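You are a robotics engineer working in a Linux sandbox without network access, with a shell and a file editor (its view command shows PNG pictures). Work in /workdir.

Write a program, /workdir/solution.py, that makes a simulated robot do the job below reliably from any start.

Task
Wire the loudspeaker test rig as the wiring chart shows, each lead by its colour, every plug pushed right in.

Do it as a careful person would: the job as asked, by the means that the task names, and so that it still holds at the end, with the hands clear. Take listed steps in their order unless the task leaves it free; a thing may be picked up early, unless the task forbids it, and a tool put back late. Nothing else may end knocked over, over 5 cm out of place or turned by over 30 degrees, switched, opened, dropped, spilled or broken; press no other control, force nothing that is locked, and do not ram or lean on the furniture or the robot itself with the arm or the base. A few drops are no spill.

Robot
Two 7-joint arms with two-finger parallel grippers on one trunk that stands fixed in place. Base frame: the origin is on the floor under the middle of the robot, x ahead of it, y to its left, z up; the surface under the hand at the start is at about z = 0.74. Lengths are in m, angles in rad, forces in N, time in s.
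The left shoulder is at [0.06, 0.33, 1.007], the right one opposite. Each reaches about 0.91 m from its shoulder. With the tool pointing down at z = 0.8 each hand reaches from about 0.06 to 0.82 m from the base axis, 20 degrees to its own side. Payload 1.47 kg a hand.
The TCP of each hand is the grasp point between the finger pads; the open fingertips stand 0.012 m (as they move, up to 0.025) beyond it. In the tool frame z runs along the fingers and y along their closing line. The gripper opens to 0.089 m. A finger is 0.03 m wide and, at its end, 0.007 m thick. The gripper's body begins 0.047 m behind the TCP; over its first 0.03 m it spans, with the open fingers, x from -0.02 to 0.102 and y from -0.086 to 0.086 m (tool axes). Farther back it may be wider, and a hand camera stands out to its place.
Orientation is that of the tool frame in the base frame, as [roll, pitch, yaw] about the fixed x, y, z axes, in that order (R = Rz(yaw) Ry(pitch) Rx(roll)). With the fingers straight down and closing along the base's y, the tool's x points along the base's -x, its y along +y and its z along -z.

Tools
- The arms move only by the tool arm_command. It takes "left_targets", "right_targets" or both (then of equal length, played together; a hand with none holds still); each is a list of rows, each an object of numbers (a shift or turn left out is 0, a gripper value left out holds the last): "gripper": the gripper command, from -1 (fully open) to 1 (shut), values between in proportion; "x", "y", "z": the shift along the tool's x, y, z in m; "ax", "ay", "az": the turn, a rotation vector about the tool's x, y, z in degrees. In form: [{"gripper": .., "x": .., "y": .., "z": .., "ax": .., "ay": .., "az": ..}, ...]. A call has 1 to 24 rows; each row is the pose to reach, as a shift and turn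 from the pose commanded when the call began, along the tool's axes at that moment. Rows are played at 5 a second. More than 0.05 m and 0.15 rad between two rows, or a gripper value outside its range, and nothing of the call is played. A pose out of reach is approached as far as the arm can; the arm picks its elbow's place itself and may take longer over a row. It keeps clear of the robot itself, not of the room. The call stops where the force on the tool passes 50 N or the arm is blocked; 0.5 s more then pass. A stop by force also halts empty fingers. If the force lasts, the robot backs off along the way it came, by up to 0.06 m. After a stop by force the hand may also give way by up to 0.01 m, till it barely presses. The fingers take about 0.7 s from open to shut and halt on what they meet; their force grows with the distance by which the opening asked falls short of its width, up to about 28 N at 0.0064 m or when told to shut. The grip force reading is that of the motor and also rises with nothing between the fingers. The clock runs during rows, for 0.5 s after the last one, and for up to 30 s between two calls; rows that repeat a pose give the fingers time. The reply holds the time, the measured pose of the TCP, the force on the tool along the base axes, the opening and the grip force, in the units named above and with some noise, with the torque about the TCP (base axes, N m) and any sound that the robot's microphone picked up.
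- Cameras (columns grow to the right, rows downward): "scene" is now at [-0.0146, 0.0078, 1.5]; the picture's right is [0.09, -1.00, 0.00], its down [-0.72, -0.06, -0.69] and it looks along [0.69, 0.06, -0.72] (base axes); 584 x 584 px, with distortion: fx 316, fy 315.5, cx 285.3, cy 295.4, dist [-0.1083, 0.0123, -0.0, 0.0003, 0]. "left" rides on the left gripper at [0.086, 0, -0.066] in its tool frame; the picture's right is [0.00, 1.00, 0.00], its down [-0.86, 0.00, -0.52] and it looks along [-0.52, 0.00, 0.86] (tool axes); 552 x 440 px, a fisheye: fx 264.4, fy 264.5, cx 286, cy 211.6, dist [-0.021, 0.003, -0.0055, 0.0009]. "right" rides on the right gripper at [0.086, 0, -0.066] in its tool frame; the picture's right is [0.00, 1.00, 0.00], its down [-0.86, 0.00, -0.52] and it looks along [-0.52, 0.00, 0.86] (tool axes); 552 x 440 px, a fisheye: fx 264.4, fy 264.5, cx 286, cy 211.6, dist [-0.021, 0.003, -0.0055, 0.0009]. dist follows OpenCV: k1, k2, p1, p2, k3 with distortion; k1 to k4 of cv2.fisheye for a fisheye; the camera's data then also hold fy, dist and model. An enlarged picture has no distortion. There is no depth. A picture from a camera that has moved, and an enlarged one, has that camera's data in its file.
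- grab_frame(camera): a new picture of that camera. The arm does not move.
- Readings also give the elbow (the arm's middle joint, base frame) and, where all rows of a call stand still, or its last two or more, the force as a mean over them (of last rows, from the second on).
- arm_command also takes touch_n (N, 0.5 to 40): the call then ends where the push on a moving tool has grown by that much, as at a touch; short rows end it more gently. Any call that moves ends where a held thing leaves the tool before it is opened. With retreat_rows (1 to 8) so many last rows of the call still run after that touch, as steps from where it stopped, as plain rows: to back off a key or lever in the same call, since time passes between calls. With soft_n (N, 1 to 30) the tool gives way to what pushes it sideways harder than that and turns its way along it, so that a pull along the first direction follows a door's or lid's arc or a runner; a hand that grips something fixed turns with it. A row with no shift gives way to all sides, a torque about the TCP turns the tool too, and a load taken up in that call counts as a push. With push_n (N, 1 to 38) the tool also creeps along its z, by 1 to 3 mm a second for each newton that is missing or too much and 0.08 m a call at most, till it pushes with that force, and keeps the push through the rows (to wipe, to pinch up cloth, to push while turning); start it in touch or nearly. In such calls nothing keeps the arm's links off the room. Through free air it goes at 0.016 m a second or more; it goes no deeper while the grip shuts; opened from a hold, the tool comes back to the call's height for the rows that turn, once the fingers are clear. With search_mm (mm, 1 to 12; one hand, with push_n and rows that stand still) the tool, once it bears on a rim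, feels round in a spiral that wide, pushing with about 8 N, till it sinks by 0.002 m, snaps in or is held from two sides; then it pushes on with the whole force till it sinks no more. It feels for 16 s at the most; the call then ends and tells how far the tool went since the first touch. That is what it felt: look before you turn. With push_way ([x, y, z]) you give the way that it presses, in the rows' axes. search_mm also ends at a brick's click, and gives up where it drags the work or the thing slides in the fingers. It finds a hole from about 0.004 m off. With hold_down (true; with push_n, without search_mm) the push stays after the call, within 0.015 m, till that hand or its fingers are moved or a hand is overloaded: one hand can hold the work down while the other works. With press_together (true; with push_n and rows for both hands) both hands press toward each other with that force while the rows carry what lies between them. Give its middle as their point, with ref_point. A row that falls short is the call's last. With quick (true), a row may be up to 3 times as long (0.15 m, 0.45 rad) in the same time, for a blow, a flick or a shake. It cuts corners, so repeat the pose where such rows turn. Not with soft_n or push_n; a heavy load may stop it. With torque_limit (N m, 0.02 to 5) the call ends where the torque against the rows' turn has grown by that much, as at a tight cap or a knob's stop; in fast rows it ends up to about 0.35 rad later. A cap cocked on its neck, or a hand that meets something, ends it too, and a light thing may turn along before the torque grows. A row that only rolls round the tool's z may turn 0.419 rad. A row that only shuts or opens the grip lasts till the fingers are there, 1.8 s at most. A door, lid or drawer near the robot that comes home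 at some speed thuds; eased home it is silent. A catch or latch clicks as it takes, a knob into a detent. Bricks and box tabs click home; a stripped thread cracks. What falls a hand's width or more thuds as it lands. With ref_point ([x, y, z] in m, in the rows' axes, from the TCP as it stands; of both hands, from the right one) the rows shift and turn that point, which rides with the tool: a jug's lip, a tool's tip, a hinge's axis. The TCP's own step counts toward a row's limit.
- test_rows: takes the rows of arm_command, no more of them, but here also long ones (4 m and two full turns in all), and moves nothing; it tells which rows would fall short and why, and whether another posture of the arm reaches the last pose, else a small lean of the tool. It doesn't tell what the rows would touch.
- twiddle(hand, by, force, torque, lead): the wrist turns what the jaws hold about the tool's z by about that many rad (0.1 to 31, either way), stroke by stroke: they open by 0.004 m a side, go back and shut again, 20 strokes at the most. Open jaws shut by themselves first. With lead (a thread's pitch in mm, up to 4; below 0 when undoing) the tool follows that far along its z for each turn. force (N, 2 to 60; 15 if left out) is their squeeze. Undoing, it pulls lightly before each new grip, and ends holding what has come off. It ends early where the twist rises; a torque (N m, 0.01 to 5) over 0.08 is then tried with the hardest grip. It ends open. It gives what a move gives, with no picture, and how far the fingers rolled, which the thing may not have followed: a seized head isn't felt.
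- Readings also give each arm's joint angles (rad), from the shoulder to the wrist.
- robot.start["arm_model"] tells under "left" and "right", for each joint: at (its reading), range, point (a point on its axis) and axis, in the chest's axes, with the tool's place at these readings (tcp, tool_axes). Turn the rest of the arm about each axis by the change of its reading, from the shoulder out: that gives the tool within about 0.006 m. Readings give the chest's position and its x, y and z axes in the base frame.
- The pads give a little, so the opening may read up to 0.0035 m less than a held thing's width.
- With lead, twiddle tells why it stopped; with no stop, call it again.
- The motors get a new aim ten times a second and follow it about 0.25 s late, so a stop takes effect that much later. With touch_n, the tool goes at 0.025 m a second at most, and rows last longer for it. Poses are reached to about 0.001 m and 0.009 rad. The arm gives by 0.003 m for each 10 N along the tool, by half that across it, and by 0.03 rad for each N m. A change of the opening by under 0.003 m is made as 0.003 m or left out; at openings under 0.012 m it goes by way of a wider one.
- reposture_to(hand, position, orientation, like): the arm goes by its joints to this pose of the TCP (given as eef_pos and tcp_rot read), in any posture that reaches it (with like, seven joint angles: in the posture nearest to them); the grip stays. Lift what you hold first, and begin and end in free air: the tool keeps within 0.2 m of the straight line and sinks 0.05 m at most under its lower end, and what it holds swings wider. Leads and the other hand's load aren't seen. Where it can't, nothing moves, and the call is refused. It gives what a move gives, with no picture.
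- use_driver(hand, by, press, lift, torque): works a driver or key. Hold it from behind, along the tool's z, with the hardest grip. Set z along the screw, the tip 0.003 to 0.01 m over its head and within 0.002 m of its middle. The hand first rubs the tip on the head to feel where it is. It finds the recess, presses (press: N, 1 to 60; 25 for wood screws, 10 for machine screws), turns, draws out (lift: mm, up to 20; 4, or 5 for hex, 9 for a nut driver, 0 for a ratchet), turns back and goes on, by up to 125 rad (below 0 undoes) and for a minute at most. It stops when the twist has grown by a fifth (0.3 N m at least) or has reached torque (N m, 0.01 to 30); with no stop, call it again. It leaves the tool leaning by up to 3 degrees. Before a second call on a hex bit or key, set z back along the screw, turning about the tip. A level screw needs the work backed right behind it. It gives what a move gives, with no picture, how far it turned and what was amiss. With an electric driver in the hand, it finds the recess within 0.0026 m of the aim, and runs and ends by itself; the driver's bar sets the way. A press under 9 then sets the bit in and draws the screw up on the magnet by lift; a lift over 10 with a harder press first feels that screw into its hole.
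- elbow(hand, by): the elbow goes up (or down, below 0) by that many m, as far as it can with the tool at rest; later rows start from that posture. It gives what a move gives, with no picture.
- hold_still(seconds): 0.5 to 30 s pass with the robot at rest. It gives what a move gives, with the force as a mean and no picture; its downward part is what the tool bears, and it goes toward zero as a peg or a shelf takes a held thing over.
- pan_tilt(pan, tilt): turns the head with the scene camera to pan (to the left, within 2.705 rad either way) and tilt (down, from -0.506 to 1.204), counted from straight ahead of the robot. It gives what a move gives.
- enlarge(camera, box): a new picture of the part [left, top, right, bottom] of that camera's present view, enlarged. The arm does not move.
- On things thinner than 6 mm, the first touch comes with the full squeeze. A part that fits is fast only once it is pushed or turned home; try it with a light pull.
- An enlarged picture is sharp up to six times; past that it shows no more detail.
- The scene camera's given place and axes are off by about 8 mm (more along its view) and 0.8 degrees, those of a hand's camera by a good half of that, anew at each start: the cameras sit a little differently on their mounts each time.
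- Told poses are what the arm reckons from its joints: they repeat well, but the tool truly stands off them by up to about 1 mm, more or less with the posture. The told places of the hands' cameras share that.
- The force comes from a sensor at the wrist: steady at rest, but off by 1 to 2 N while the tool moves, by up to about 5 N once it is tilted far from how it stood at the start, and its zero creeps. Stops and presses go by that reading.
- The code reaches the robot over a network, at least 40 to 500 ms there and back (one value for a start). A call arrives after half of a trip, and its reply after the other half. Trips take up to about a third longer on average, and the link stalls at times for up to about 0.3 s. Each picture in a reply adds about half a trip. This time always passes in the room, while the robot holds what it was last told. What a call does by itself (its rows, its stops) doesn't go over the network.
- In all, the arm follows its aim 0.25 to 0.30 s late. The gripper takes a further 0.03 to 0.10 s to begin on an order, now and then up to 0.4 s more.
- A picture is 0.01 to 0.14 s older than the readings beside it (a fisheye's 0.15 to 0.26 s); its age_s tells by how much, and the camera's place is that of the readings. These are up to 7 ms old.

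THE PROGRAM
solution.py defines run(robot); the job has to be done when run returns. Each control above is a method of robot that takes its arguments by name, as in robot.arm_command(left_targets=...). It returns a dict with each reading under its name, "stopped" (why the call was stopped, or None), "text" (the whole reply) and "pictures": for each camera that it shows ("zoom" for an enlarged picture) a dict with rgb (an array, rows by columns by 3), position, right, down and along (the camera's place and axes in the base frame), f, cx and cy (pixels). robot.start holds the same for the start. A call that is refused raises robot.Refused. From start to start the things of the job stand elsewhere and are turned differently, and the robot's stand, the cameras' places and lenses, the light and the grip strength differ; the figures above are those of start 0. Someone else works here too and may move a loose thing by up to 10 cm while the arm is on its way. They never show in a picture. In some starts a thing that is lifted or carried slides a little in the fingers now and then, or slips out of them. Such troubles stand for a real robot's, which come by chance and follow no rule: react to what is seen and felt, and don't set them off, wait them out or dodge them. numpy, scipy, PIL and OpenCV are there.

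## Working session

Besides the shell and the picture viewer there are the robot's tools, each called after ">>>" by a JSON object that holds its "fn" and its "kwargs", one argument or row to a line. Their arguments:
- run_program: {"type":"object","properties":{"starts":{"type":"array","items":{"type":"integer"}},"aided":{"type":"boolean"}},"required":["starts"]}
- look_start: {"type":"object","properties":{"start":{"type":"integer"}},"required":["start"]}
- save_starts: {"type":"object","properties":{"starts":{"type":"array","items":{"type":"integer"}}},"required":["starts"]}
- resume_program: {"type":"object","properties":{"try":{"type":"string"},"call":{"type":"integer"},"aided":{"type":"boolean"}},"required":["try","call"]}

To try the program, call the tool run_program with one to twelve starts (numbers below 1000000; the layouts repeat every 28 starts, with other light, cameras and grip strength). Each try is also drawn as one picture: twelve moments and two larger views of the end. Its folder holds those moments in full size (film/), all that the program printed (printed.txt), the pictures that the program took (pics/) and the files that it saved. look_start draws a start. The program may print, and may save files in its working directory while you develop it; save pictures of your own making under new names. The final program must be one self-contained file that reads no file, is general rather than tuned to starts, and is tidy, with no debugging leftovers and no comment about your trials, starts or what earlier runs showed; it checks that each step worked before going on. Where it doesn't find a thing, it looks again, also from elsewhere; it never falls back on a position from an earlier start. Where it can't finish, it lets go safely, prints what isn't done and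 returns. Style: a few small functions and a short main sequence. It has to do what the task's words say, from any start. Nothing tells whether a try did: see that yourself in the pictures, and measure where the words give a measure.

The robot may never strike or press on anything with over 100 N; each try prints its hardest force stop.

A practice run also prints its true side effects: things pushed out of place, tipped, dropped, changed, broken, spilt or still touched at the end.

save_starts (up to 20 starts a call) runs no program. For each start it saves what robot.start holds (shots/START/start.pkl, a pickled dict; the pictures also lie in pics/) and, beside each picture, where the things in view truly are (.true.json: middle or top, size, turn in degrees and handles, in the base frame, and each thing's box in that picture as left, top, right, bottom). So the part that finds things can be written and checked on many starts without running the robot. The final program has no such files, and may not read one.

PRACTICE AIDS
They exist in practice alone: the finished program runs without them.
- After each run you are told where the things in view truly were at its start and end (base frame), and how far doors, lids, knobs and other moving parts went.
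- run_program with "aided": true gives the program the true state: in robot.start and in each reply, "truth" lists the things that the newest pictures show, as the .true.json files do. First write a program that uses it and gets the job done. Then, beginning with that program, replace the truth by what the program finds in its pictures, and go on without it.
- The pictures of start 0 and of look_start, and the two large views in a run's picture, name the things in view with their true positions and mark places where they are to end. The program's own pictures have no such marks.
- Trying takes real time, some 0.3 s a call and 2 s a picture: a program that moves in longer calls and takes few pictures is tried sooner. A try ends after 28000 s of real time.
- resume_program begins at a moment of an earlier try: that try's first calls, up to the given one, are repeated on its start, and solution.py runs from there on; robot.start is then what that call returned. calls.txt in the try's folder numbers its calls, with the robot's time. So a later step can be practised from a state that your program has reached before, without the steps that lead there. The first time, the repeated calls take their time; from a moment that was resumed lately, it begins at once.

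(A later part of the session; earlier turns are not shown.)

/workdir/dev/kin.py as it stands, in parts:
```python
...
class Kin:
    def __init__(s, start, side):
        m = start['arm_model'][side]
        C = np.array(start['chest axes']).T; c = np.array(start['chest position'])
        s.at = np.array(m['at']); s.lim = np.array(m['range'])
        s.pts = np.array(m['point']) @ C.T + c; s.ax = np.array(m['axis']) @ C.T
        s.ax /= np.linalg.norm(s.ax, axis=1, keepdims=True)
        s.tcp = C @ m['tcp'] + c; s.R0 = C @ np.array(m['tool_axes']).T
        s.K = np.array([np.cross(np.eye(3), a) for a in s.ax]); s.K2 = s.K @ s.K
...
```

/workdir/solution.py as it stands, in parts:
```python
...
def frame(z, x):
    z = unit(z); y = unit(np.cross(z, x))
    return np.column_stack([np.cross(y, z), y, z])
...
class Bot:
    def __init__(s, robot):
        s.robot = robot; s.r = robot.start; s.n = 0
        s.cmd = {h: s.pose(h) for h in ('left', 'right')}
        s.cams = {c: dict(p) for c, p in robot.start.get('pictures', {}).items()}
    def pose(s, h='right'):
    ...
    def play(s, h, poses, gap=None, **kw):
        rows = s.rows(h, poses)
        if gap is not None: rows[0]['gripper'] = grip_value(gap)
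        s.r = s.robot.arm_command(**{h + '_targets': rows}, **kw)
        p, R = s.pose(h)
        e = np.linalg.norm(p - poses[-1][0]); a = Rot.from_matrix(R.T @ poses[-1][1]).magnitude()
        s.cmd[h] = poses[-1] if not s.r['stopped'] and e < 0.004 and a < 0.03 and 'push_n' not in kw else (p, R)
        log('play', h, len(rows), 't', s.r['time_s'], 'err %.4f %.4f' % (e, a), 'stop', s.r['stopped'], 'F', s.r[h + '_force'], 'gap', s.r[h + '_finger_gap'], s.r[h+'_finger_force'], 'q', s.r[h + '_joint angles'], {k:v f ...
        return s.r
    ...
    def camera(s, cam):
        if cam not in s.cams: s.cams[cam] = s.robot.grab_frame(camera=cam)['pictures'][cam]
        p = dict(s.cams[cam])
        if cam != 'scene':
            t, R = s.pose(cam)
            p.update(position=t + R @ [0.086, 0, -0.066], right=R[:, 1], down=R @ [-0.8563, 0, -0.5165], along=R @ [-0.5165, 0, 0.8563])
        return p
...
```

View /workdir/view/a.png

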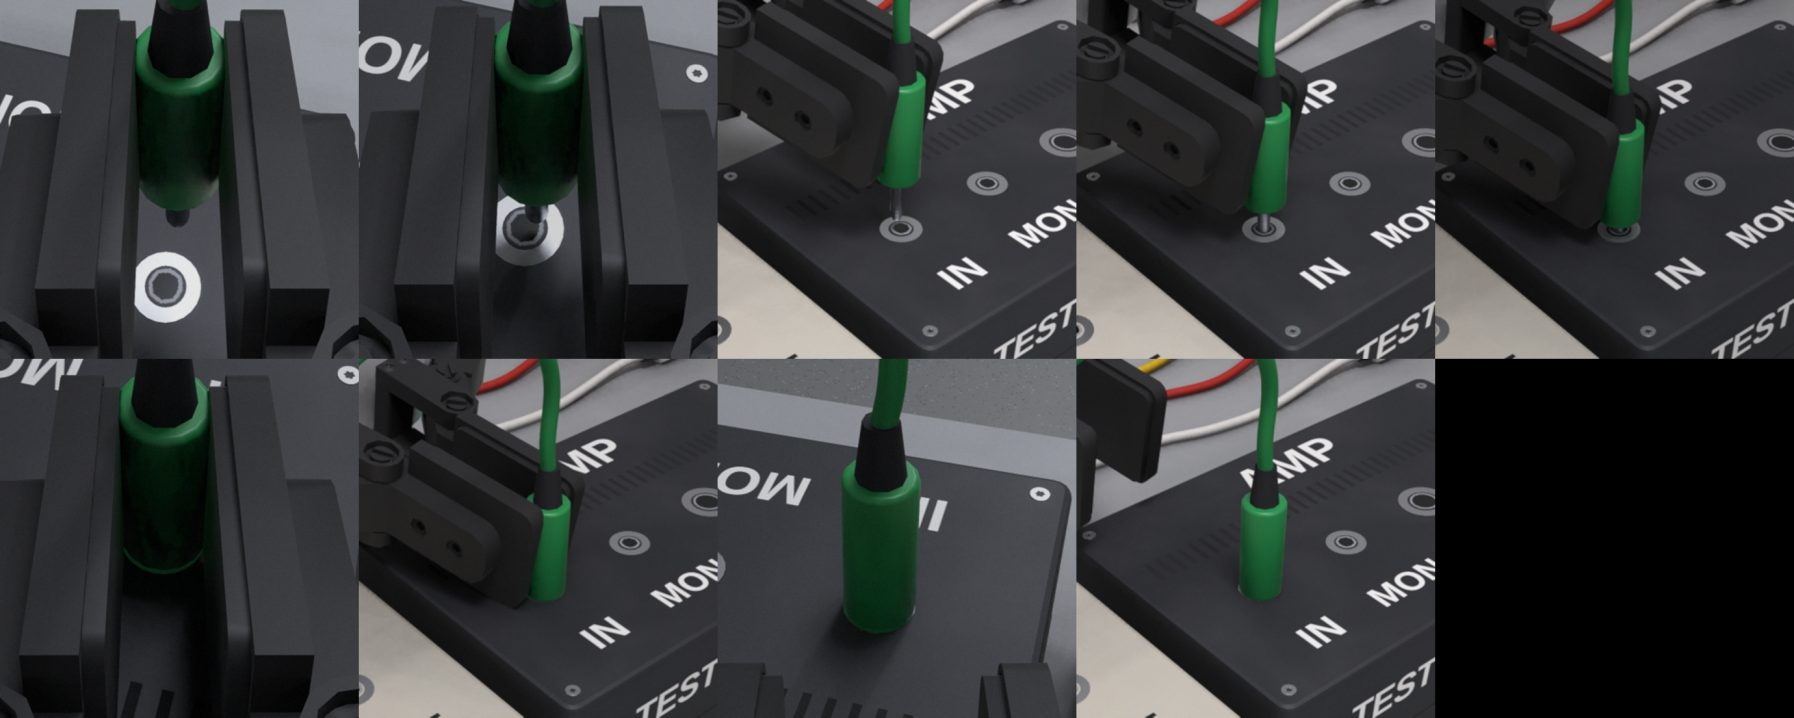

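```bash
cd /workdir
mkdir -p dev/src; cat > dev/build.py <<'E'
import sys,glob,re
final='final' in sys.argv
parts=[open(f).read() for f in sorted(glob.glob('/workdir/dev/src/*.py'))]
s='\n\n'.join(parts)
if final:
    s=''.join(l for l in s.splitlines(True) if '# DEV' not in l)
else:
    s=s.replace('\nUP = ',open('/workdir/dev/devhead.py').read()+'\nUP = ',1)
    for a in sys.argv[1:]:
        if a.endswith('.py'): s+='\n\n'+open('/workdir/dev/'+a).read()
open('/workdir/dev/sol.py' if 'lib' in sys.argv else '/workdir/solution.py','w').write(s)
E
cat > dev/devhead.py <<'E'

import pickle, time, os
np.set_printoptions(precision=4, suppress=True, linewidth=200)
_log = open('log.txt', 'w') if __name__ != 'sol' else None
_dump = []
NOW = {}
def log(*a):
    print('[%s #%s c%.0f]' % (NOW.get('t'), NOW.get('n'), time.process_time()), *a, file=_log, flush=True)
def dump(tag, **kw):
    if _log is None: return
    def slim(v):
        if isinstance(v, dict): return {k: (cv2.imencode('.png', x)[1] if k == 'rgb' else slim(x)) for k, x in v.items() if k not in ('maps',)}
        if isinstance(v, list): return [slim(x) for x in v]
        if hasattr(v, '_asdict'): return dict(v._asdict())
        return v
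    _dump.append(1)
    pickle.dump(slim(dict(kw, t=NOW.get('t'), truth=NOW.get('truth'))), open('d%03d_%s.pkl' % (len(_dump), tag), 'wb'))
class Spy:
    def __init__(s, robot): s._r = robot; NOW['n'] = 0
    def __getattr__(s, name):
        f = getattr(s._r, name)
        if name in ('start', 'Refused'): return f
        def call(**kw):
            NOW['n'] += 1
            r = f(**kw)
            NOW['t'] = r.get('time_s', NOW.get('t')); NOW['truth'] = r.get('truth')
            odd = {k: v for k, v in r.items() if v is not None and not k.startswith(('left_', 'right_', 'chest', 'head', 'time', 'text', 'truth', 'pictures', 'taken', 'left joints', 'right joints', 'hardest', 'stops so far'))}
            if 'as was asked' in str(odd.get('stopped')): odd.pop('stopped')
            if odd and name not in ('enlarge', 'grab_frame'): log('   !', name, odd)
            return r
        return call
E
cat > dev/src/00_head.py <<'E'
"""Wire the loudspeaker test rig as its chart shows.

The rig is found in the first pictures, a hand's camera is calibrated on its
sockets and the chart is read.  Then, lead by lead, each plug is found, taken
by its barrel, stood upright over its socket, aimed by sight and pushed home.
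"""
from collections import namedtuple
from itertools import product

import cv2
import numpy as np
from scipy.ndimage import map_coordinates
from scipy.optimize import least_squares
from scipy.spatial.transform import Rotation

UP = np.array([0.0, 0.0, 1.0])

# The rig, in its own frame: u along the row of sockets from the first one,
# v toward the chart, w up from the lids.
SOCKET_U = np.array([0, 34, 99, 133, 167, 232, 266, 300, 334, 399, 433, 467]) / 1000
LIDS = [(-0.027, 0.061, (45, 80, 135)), (0.072, 0.194, (185, 180, 160)),
        (0.205, 0.361, (45, 45, 50)), (0.372, 0.494, (115, 130, 140))]
LID_FRONT, LID_BACK, RIG_HEIGHT = -0.041, 0.058, 0.046
TABLE_Z = 0.74

# The plugs: metal pin, coloured barrel, black strain relief.
BARREL, RELIEF = 0.028, 0.010
Kind = namedtuple('Kind', 'rgb radius pin pin_radius')
KINDS = {'green': Kind((30, 130, 60), 0.006, 0.014, 0.00175),
         'white': Kind((220, 220, 220), 0.006, 0.014, 0.00175),
         'yellow': Kind((210, 165, 25), 0.006, 0.014, 0.00175),
         'purple': Kind((115, 50, 160), 0.006, 0.014, 0.00175),
         'red': Kind((185, 35, 35), 0.007, 0.030, 0.0032),
         'blue': Kind((30, 80, 185), 0.007, 0.030, 0.0032)}

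# The hand, in the tool frame.
CAMERA_AT = np.array([0.086, 0.0, -0.066])
CAMERA_AXES = np.array([[0, 1, 0], [-0.8563, 0, -0.5165], [-0.5165, 0, 0.8563]]).T
FINGER_END, FINGER_HALF, FULL_GAP = 0.0245, 0.015, 0.089
HAND_BALLS = np.array(
    [(0, side * y, z, r) for side in (-1, 1) for y, z, r in
     [(0.018, -0.025, 0.015), (0.05, -0.05, 0.017), (0.022, -0.09, 0.037), (0.015, -0.125, 0.037)]]
    + [(0, 0, -0.18, 0.045), (0, 0, -0.25, 0.05), (0.086, 0, -0.066, 0.022)])


class Trouble(Exception):
    """A step did not work."""
E
cat > dev/src/10_geometry.py <<'E'
# ---------------------------------------------------------------- geometry

def unit(v):
    return v / np.maximum(np.linalg.norm(v, axis=-1, keepdims=True), 1e-12)


def level(heading):
    """The level unit vector at this heading."""
    return np.stack([np.cos(heading), np.sin(heading), np.zeros_like(heading)], -1)


def heading_of(v):
    return np.arctan2(v[..., 1], v[..., 0])


def tool_axes(heading, tilt):
    """The tool with its camera toward `heading`, its fingers swung up that way by `tilt`."""
    out = level(heading)
    x = np.cos(tilt) * out + np.sin(tilt) * UP
    z = np.sin(tilt) * out - np.cos(tilt) * UP
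    return np.column_stack([x, np.cross(z, x), z])


def turn(vector):
    return Rotation.from_rotvec(vector).as_matrix()


def turn_of(matrix):
    return Rotation.from_matrix(matrix).as_rotvec()


def between(start, end, count):
    """`count` poses on the straight way from one pose to another, the last being `end`."""
    t = np.arange(1, count + 1)[:, None] / count
    return start[0] + t * (end[0] - start[0]), start[1] @ turn(t * turn_of(start[1].T @ end[1]))


def climb(score, start, spread, rounds=7, count=160):
    """Maximise `score`, which rates many rows of parameters at once."""
    random = np.random.default_rng(0)
    mean, cover = np.array(start, float), np.diag(np.square(spread))
    for _ in range(rounds):
        tries = random.multivariate_normal(mean, cover, count, method='cholesky')
        tries[0] = mean
        best = tries[np.argsort(-score(tries))[:count // 8]]
        mean, cover = best.mean(0), 0.8 * np.cov(best.T) + 0.2 * cover
    return mean, score(mean[None])[0]


def project(picture, points):
    """The pixels at which a picture shows these points."""
    d = points - picture['position']
    x, y, z = d @ picture['right'], d @ picture['down'], d @ picture['along']
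    k, r = picture.get('dist'), np.hypot(x, y) + 1e-12
    if picture.get('model') == 'fisheye':
        t = np.arctan2(r, z)
        bent = t * np.polyval([k[3], k[2], k[1], k[0], 1], t * t)
    else:
        bent = r / np.maximum(z, 1e-6)
        if k is not None:
            bent = bent * np.polyval([k[4], k[1], k[0], 1], bent * bent)
    return np.stack([picture['cx'] + picture['f'] * bent * x / r,
                     picture['cy'] + picture.get('fy', picture['f']) * bent * y / r], -1)


def within(picture, points, border=0):
    pixels, size = project(picture, points), np.array(picture['rgb'].shape[1::-1])
    return np.all((pixels > border) & (pixels < size - 1 - border), -1)


def sample(image, pixels):
    """Values of an image at a two-dimensional array of pixels; zero outside it."""
    return cv2.remap(image, np.clip(pixels, -9, 9999).astype(np.float32), None, cv2.INTER_LINEAR)


def plane(origin, across, along, first, second):
    """A grid of points: `first` steps along `across` by column, `second` along `along` by row."""
    return origin + first[None, :, None] * across + second[:, None, None] * along


def remount(picture, error):
    """The picture with its camera shifted and turned by `error`, in the camera's axes."""
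    axes = np.column_stack([picture['right'], picture['down'], picture['along']])
    right, down, along = (axes @ turn(error[3:])).T
    return dict(picture, position=picture['position'] + axes @ error[:3], right=right, down=down, along=along)
E
cat > dev/src/20_arm.py <<'E'
# ---------------------------------------------------------------- arms

class Chain:
    """An arm's kinematics, for many postures at once."""

    def __init__(self, start, side):
        model, chest = start['arm_model'][side], np.array(start['chest axes'])
        self.zero, self.limits = np.array(model['at']), np.array(model['range'])
        self.points = np.array(model['point']) @ chest + start['chest position']
        self.axes = unit(np.array(model['axis']) @ chest)
        self.tcp = np.array(model['tcp']) @ chest + start['chest position']
        self.tool = (np.array(model['tool_axes']) @ chest).T
        self.cross = np.array([np.cross(np.eye(3), axis) for axis in self.axes])

    def forward(self, q):
        """The tool's place and axes, and each joint's point and axis."""
        angle = (q - self.zero)[..., None, None]
        turns = np.eye(3) + np.sin(angle) * self.cross + (1 - np.cos(angle)) * (self.cross @ self.cross)
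        axes, shift, points, joints = np.eye(3), np.zeros((len(q), 3)), [], []
        for i in range(7):
            points.append(axes @ self.points[i] + shift)
            axes = axes @ turns[:, i]
            joints.append(axes @ self.axes[i])
            shift = points[i] - axes @ self.points[i]
        return axes @ self.tcp + shift, axes @ self.tool, np.stack(points, 1), np.stack(joints, 1)

    def follow(self, q, place, axes, steps=3):
        """The postures at which the least joint motion from `q` reaches these poses, and by how much they miss."""
        for step in range(steps + 1):
            tcp, tool, points, joints = self.forward(q)
            miss = np.hstack([place - tcp, 0.3 * turn_of(axes @ tool.swapaxes(1, 2))])
            if step < steps:
                rates = np.concatenate([np.cross(joints, tcp[:, None] - points), 0.3 * joints], 2)
                square = rates.swapaxes(1, 2) @ rates + 3e-4 * np.eye(6)
                change = (rates @ np.linalg.solve(square, miss[..., None]))[..., 0]
                change *= np.minimum(1, 0.4 / (np.abs(change).max(1, keepdims=True) + 1e-9))
                q = np.clip(q + change, *self.limits.T)
        return q, np.linalg.norm(miss, axis=1)

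    def postures(self, place, axes):
        """Postures for each pose with the elbow swung to several sides: an array poses by swings by joints."""
        bearing = heading_of(place - self.points[0])[:, None]
        hand = self.axes[0, 2].round()
        roll = (hand * (bearing - heading_of(axes[:, :, 0])[:, None]) + np.pi) % (2 * np.pi) - np.pi
        q = np.tile([0, 0.4, 0, 1.9, 0, 0.9, 0], (len(place), len(SWINGS), 1))
        q[..., 0], q[..., 2], q[..., 6] = hand * bearing + SWINGS, -SWINGS, roll
        shape = q.shape
        q, _ = self.follow(q.reshape(-1, 7), place.repeat(len(SWINGS), 0), axes.repeat(len(SWINGS), 0), 16)
        return q.reshape(shape)

    def balls(self, q):
        """Centres and radii of balls that cover the arm and the hand, without the fingertips."""
        tcp, tool, points, joints = self.forward(q)
        elbow, wrist = points[:, 3], points[:, 5]
        bend = wrist + joints[:, 4] * np.sum((elbow - wrist) * joints[:, 4], 1, keepdims=True)
        links = [elbow + 0.065 * joints[:, 3], elbow - 0.065 * joints[:, 3], (bend + wrist) / 2, wrist]
        hand = tcp[:, None] + HAND_BALLS[:, :3] @ tool.swapaxes(1, 2)
        return np.concatenate([np.stack(links, 1), hand], 1), np.r_[0.055, 0.055, 0.06, 0.06, HAND_BALLS[:, 3]]


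SWINGS = np.array([-1.0, -0.6, -0.3, 0.0, 0.3, 0.6, 1.0])


class Arm:
    """One arm with its hand and camera."""

    def __init__(self, robot, side):
        self.robot, self.side = robot, side
        self.chain = Chain(robot.start, side)
        self.reading = robot.start
        self.lens = robot.start['pictures'][side]
        self.mount_error = None
        self.parked = False

    def read(self, name):
        return np.array(self.reading[f'{self.side}_{name}'])

    @property
    def pose(self):
        return self.read('eef_pos'), Rotation.from_euler('xyz', self.read('tcp_rot')).as_matrix()

    def play(self, places, axes, gap=None, **options):
        """Run through these poses, one a row."""
        place, tool = self.pose
        steps = np.hstack([(places - place) @ tool, np.degrees(turn_of(tool.T @ axes))])
        rows = [dict(zip(('x', 'y', 'z', 'ax', 'ay', 'az'), step)) for step in steps.tolist()]
        if gap is not None:
            rows[0]['gripper'] = float(1 - 2 * gap / FULL_GAP)
        self.reading = self.robot.arm_command(**{f'{self.side}_targets': rows}, **options)
        self.parked = False

    def move(self, *way, gap=None, step=0.04):
        """Go straight from pose to pose and come to rest."""
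        parts = []
        for start, end in zip((self.pose,) + way, way):
            size = max(np.linalg.norm(end[0] - start[0]) / step, np.linalg.norm(turn_of(start[1].T @ end[1])) / 0.13)
            parts.append(between(start, end, int(size) + 1))
        places, axes = (np.concatenate(rows + (rows[-1][-1:],)) for rows in zip(*parts))
        for part in np.array_split(np.arange(len(places)), (len(places) + 21) // 22):
            self.play(places[part], axes[part], gap)
            gap = None
            log('   move', self.side, len(part), 'off', self.pose[0] - places[part[-1]], 'q', self.read('joint angles'), 'elbow', self.read('elbow'))  # DEV
            if self.reading['stopped'] or np.linalg.norm(self.pose[0] - places[part[-1]]) > 0.015:
                raise Trouble(f'the {self.side} arm did not get there')

    def shift(self, by, **options):
        place, axes = self.pose
        self.move((place + by, axes), **options)

    def feel(self, by, force, step=0.003):
        """Go by this much or until the hand is pushed back with `force`; tells whether it was."""
        place, axes = self.pose
        count = min(int(np.linalg.norm(by) / step) + 1, 24)
        self.play(*between((place, axes), (place + by, axes), count), touch_n=force)
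        return bool(self.reading['stopped'])

    def grip(self, gap):
        place, axes = self.pose
        self.play(place[None], axes[None], gap)

    def swing(self, pose, posture):
        """Go by the joints to a pose, in the given posture."""
        try:
            self.reading = self.robot.reposture_to(
                hand=self.side, position=pose[0].tolist(), like=posture.tolist(),
                orientation=Rotation.from_matrix(pose[1]).as_euler('xyz').tolist())
        except self.robot.Refused as refusal:
            raise Trouble(str(refusal))
        self.parked = False
        log('   swing', self.side, 'off', self.pose[0] - pose[0], 'q', self.read('joint angles'), 'dq', self.read('joint angles') - posture, 'elbow', self.read('elbow'))  # DEV
        if self.reading['stopped']:
            raise Trouble(f'the {self.side} arm was stopped')

    def snap(self, points=None, margin=12):
        """A picture as it comes: the whole view, or enlarged round these points."""
        if points is None:
            return self.robot.grab_frame(camera=self.side)['pictures'][self.side]
        place, tool = self.pose
        right, down, along = (tool @ CAMERA_AXES).T
        lens = dict(self.lens, position=place + tool @ CAMERA_AT, right=right, down=down, along=along)
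        return enlarge(self.robot, self.side, remount(lens, self.mount_error), points, margin)

    def look(self, points=None, margin=12):
        """A picture with the camera's true place."""
        return remount(self.snap(points, margin), self.mount_error)


def enlarge(robot, camera, lens, points, margin):
    """The part of a camera's view that holds these points."""
    pixels, size = project(lens, np.asarray(points)), np.array(lens['rgb'].shape[1::-1])
    half = np.clip(np.ptp(pixels, axis=0).max() / 2 + margin, 46, 200)
    middle = np.clip((pixels.min(0) + pixels.max(0)) / 2, half, size - half)
    box = np.r_[middle - half, middle + half].round().astype(int)
    return robot.enlarge(camera=camera, box=box.tolist())['pictures']['zoom']
E
python3 - <<'E'
import sys; sys.path.insert(0,'/workdir/dev')
from cam import *
import numpy as np
from scipy.spatial.transform import Rotation as R
for n in (0,1,3,10,17,18,20):
    s=start(n)
    for h in ('left','right'):
        p=s[h+'_eef_pos']; q=s[h+'_joint angles']
        print(n,h,'bearing',round(np.arctan2(p[1]-(0.33 if h=='left' else -0.33),p[0]-0.06),2),q,s[h+'_elbow'])
E
```

```text
0 left bearing -0.42 [0.892, -0.26, -0.41, 2.014, -0.105, 1.368, -2.625] [0.058, 0.3658, 1.303]
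0 right bearing 0.16 [1.74, -0.55, -1.339, 2.007, -0.553, 1.318, -2.546] [0.1339, -0.4618, 1.2629]
1 left bearing -0.24 [0.335, -0.473, -0.075, 2.215, -0.033, 1.396, -2.864] [-0.0211, 0.3622, 1.2919]
1 right bearing 0.69 [0.613, -0.176, 0.073, 1.869, 0.012, 1.447, -2.459] [0.0581, -0.3269, 1.3051]
3 left bearing 0.27 [-1.093, -0.283, 0.724, 2.056, 0.192, 1.304, 2.702] [0.0708, 0.275, 1.2989]
3 right bearing 0.69 [0.457, 0.152, 0.25, 1.717, -0.04, 1.276, -2.426] [0.139, -0.2771, 1.289]
10 left bearing 0.36 [-0.595, -0.445, 0.183, 2.176, 0.08, 1.405, 2.7] [-0.001, 0.2771, 1.2941]
10 right bearing 0.85 [0.773, 0.056, 0.073, 1.742, -0.003, 1.342, -2.293] [0.1069, -0.2788, 1.2969]
17 left bearing 0.53 [-1.148, -0.401, 0.48, 1.993, 0.183, 1.51, 2.429] [0.0527, 0.2551, 1.2948]
17 right bearing 0.81 [0.726, 0.335, 0.103, 1.466, -0.035, 1.34, -2.309] [0.1649, -0.229, 1.2661]
18 left bearing -0.67 [0.443, 0.138, 0.257, 1.541, -0.037, 1.468, -2.44] [0.1358, 0.279, 1.2901]
18 right bearing -0.1 [1.311, -0.848, -0.958, 2.1, -0.66, 1.609, -2.615] [0.05, -0.5339, 1.224]
20 left bearing 0.48 [-1.503, -0.4, 0.817, 1.899, 0.286, 1.525, 2.403] [0.093, 0.2471, 1.2908]
20 right bearing 0.7 [0.532, 0.171, 0.19, 1.604, -0.033, 1.368, -2.412] [0.1421, -0.2701, 1.2869]
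```

```bash
cd /workdir && ls -la . dev dev/src runs view | head -150
```

```text
.:
total 44
drwxr-xr-x  8 agent agent 4096 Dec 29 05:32 .
drwxr-xr-x 22 root  root  4096 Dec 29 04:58 ..
drwxr-xr-x  3 agent agent 4096 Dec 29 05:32 dev
drwxr-xr-x  2 agent agent 4096 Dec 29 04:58 pics
drwxr-xr-x 11 agent agent 4096 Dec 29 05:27 runs
drwxr-xr-x 30 agent agent 4096 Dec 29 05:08 shots
-rw-r--r--  1 agent agent 5371 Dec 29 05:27 solution.py
drwxr-xr-x  3 agent agent 4096 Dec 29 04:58 start0
drwxr-xr-x  2 agent agent 4096 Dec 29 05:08 view

dev:
total 84
drwxr-xr-x 3 agent agent 4096 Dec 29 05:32 .
drwxr-xr-x 8 agent agent 4096 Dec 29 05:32 ..
-rw-r--r-- 1 agent agent 2758 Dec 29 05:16 ba0.py
-rw-r--r-- 1 agent agent 4198 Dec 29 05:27 base.py
-rw-r--r-- 1 agent agent  488 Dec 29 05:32 build.py
-rw-r--r-- 1 agent agent 1338 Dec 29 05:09 cam.py
-rw-r--r-- 1 agent agent 1539 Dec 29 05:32 devhead.py
-rw-r--r-- 1 agent agent  750 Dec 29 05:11 e1.py
-rw-r--r-- 1 agent agent 2149 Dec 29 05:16 e2.py
-rw-r--r-- 1 agent agent 2642 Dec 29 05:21 e3.py
-rw-r--r-- 1 agent agent 2529 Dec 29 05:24 e4.py
-rw-r--r-- 1 agent agent 1173 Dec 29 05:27 e5.py
-rw-r--r-- 1 agent agent 1491 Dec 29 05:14 kin.py
-rw-r--r-- 1 agent agent  614 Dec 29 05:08 mont.py
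-rw-r--r-- 1 agent agent  314 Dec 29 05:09 o.py
-rw-r--r-- 1 agent agent  910 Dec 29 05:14 reach.py
drwxr-xr-x 2 agent agent 4096 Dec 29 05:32 src
-rw-r--r-- 1 agent agent 1956 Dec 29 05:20 t1.py
-rw-r--r-- 1 agent agent  750 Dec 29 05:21 t2.py
-rw-r--r-- 1 agent agent 1238 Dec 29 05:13 tri.py

dev/src:
total 24
drwxr-xr-x 2 agent agent 4096 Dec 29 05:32 .
drwxr-xr-x 3 agent agent 4096 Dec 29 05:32 ..
-rw-r--r-- 1 agent agent 2021 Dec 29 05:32 00_head.py
-rw-r--r-- 1 agent agent 3350 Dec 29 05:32 10_geometry.py
-rw-r--r-- 1 agent agent 8043 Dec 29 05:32 20_arm.py

runs:
total 44
drwxr-xr-x 11 agent agent 4096 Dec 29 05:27 .
drwxr-xr-x  8 agent agent 4096 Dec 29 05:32 ..
drwxr-xr-x  3 agent agent 4096 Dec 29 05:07 002_start1
drwxr-xr-x  4 agent agent 4096 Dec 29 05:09 004_start1
drwxr-xr-x  4 agent agent 4096 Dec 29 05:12 005_start1
drwxr-xr-x  4 agent agent 4096 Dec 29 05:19 006_start1
drwxr-xr-x  4 agent agent 4096 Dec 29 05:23 007_start1
drwxr-xr-x  4 agent agent 4096 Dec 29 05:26 008_start1
drwxr-xr-x  4 agent agent 4096 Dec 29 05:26 008_start10
drwxr-xr-x  4 agent agent 4096 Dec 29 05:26 008_start3
drwxr-xr-x  4 agent agent 4096 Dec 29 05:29 009_start1

view:
total 2724
drwxr-xr-x 2 agent agent    4096 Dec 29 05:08 .
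drwxr-xr-x 8 agent agent    4096 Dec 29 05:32 ..
-rw-r--r-- 1 agent agent 1375672 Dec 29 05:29 a.png
-rw-r--r-- 1 agent agent 1403772 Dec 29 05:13 b.png
```

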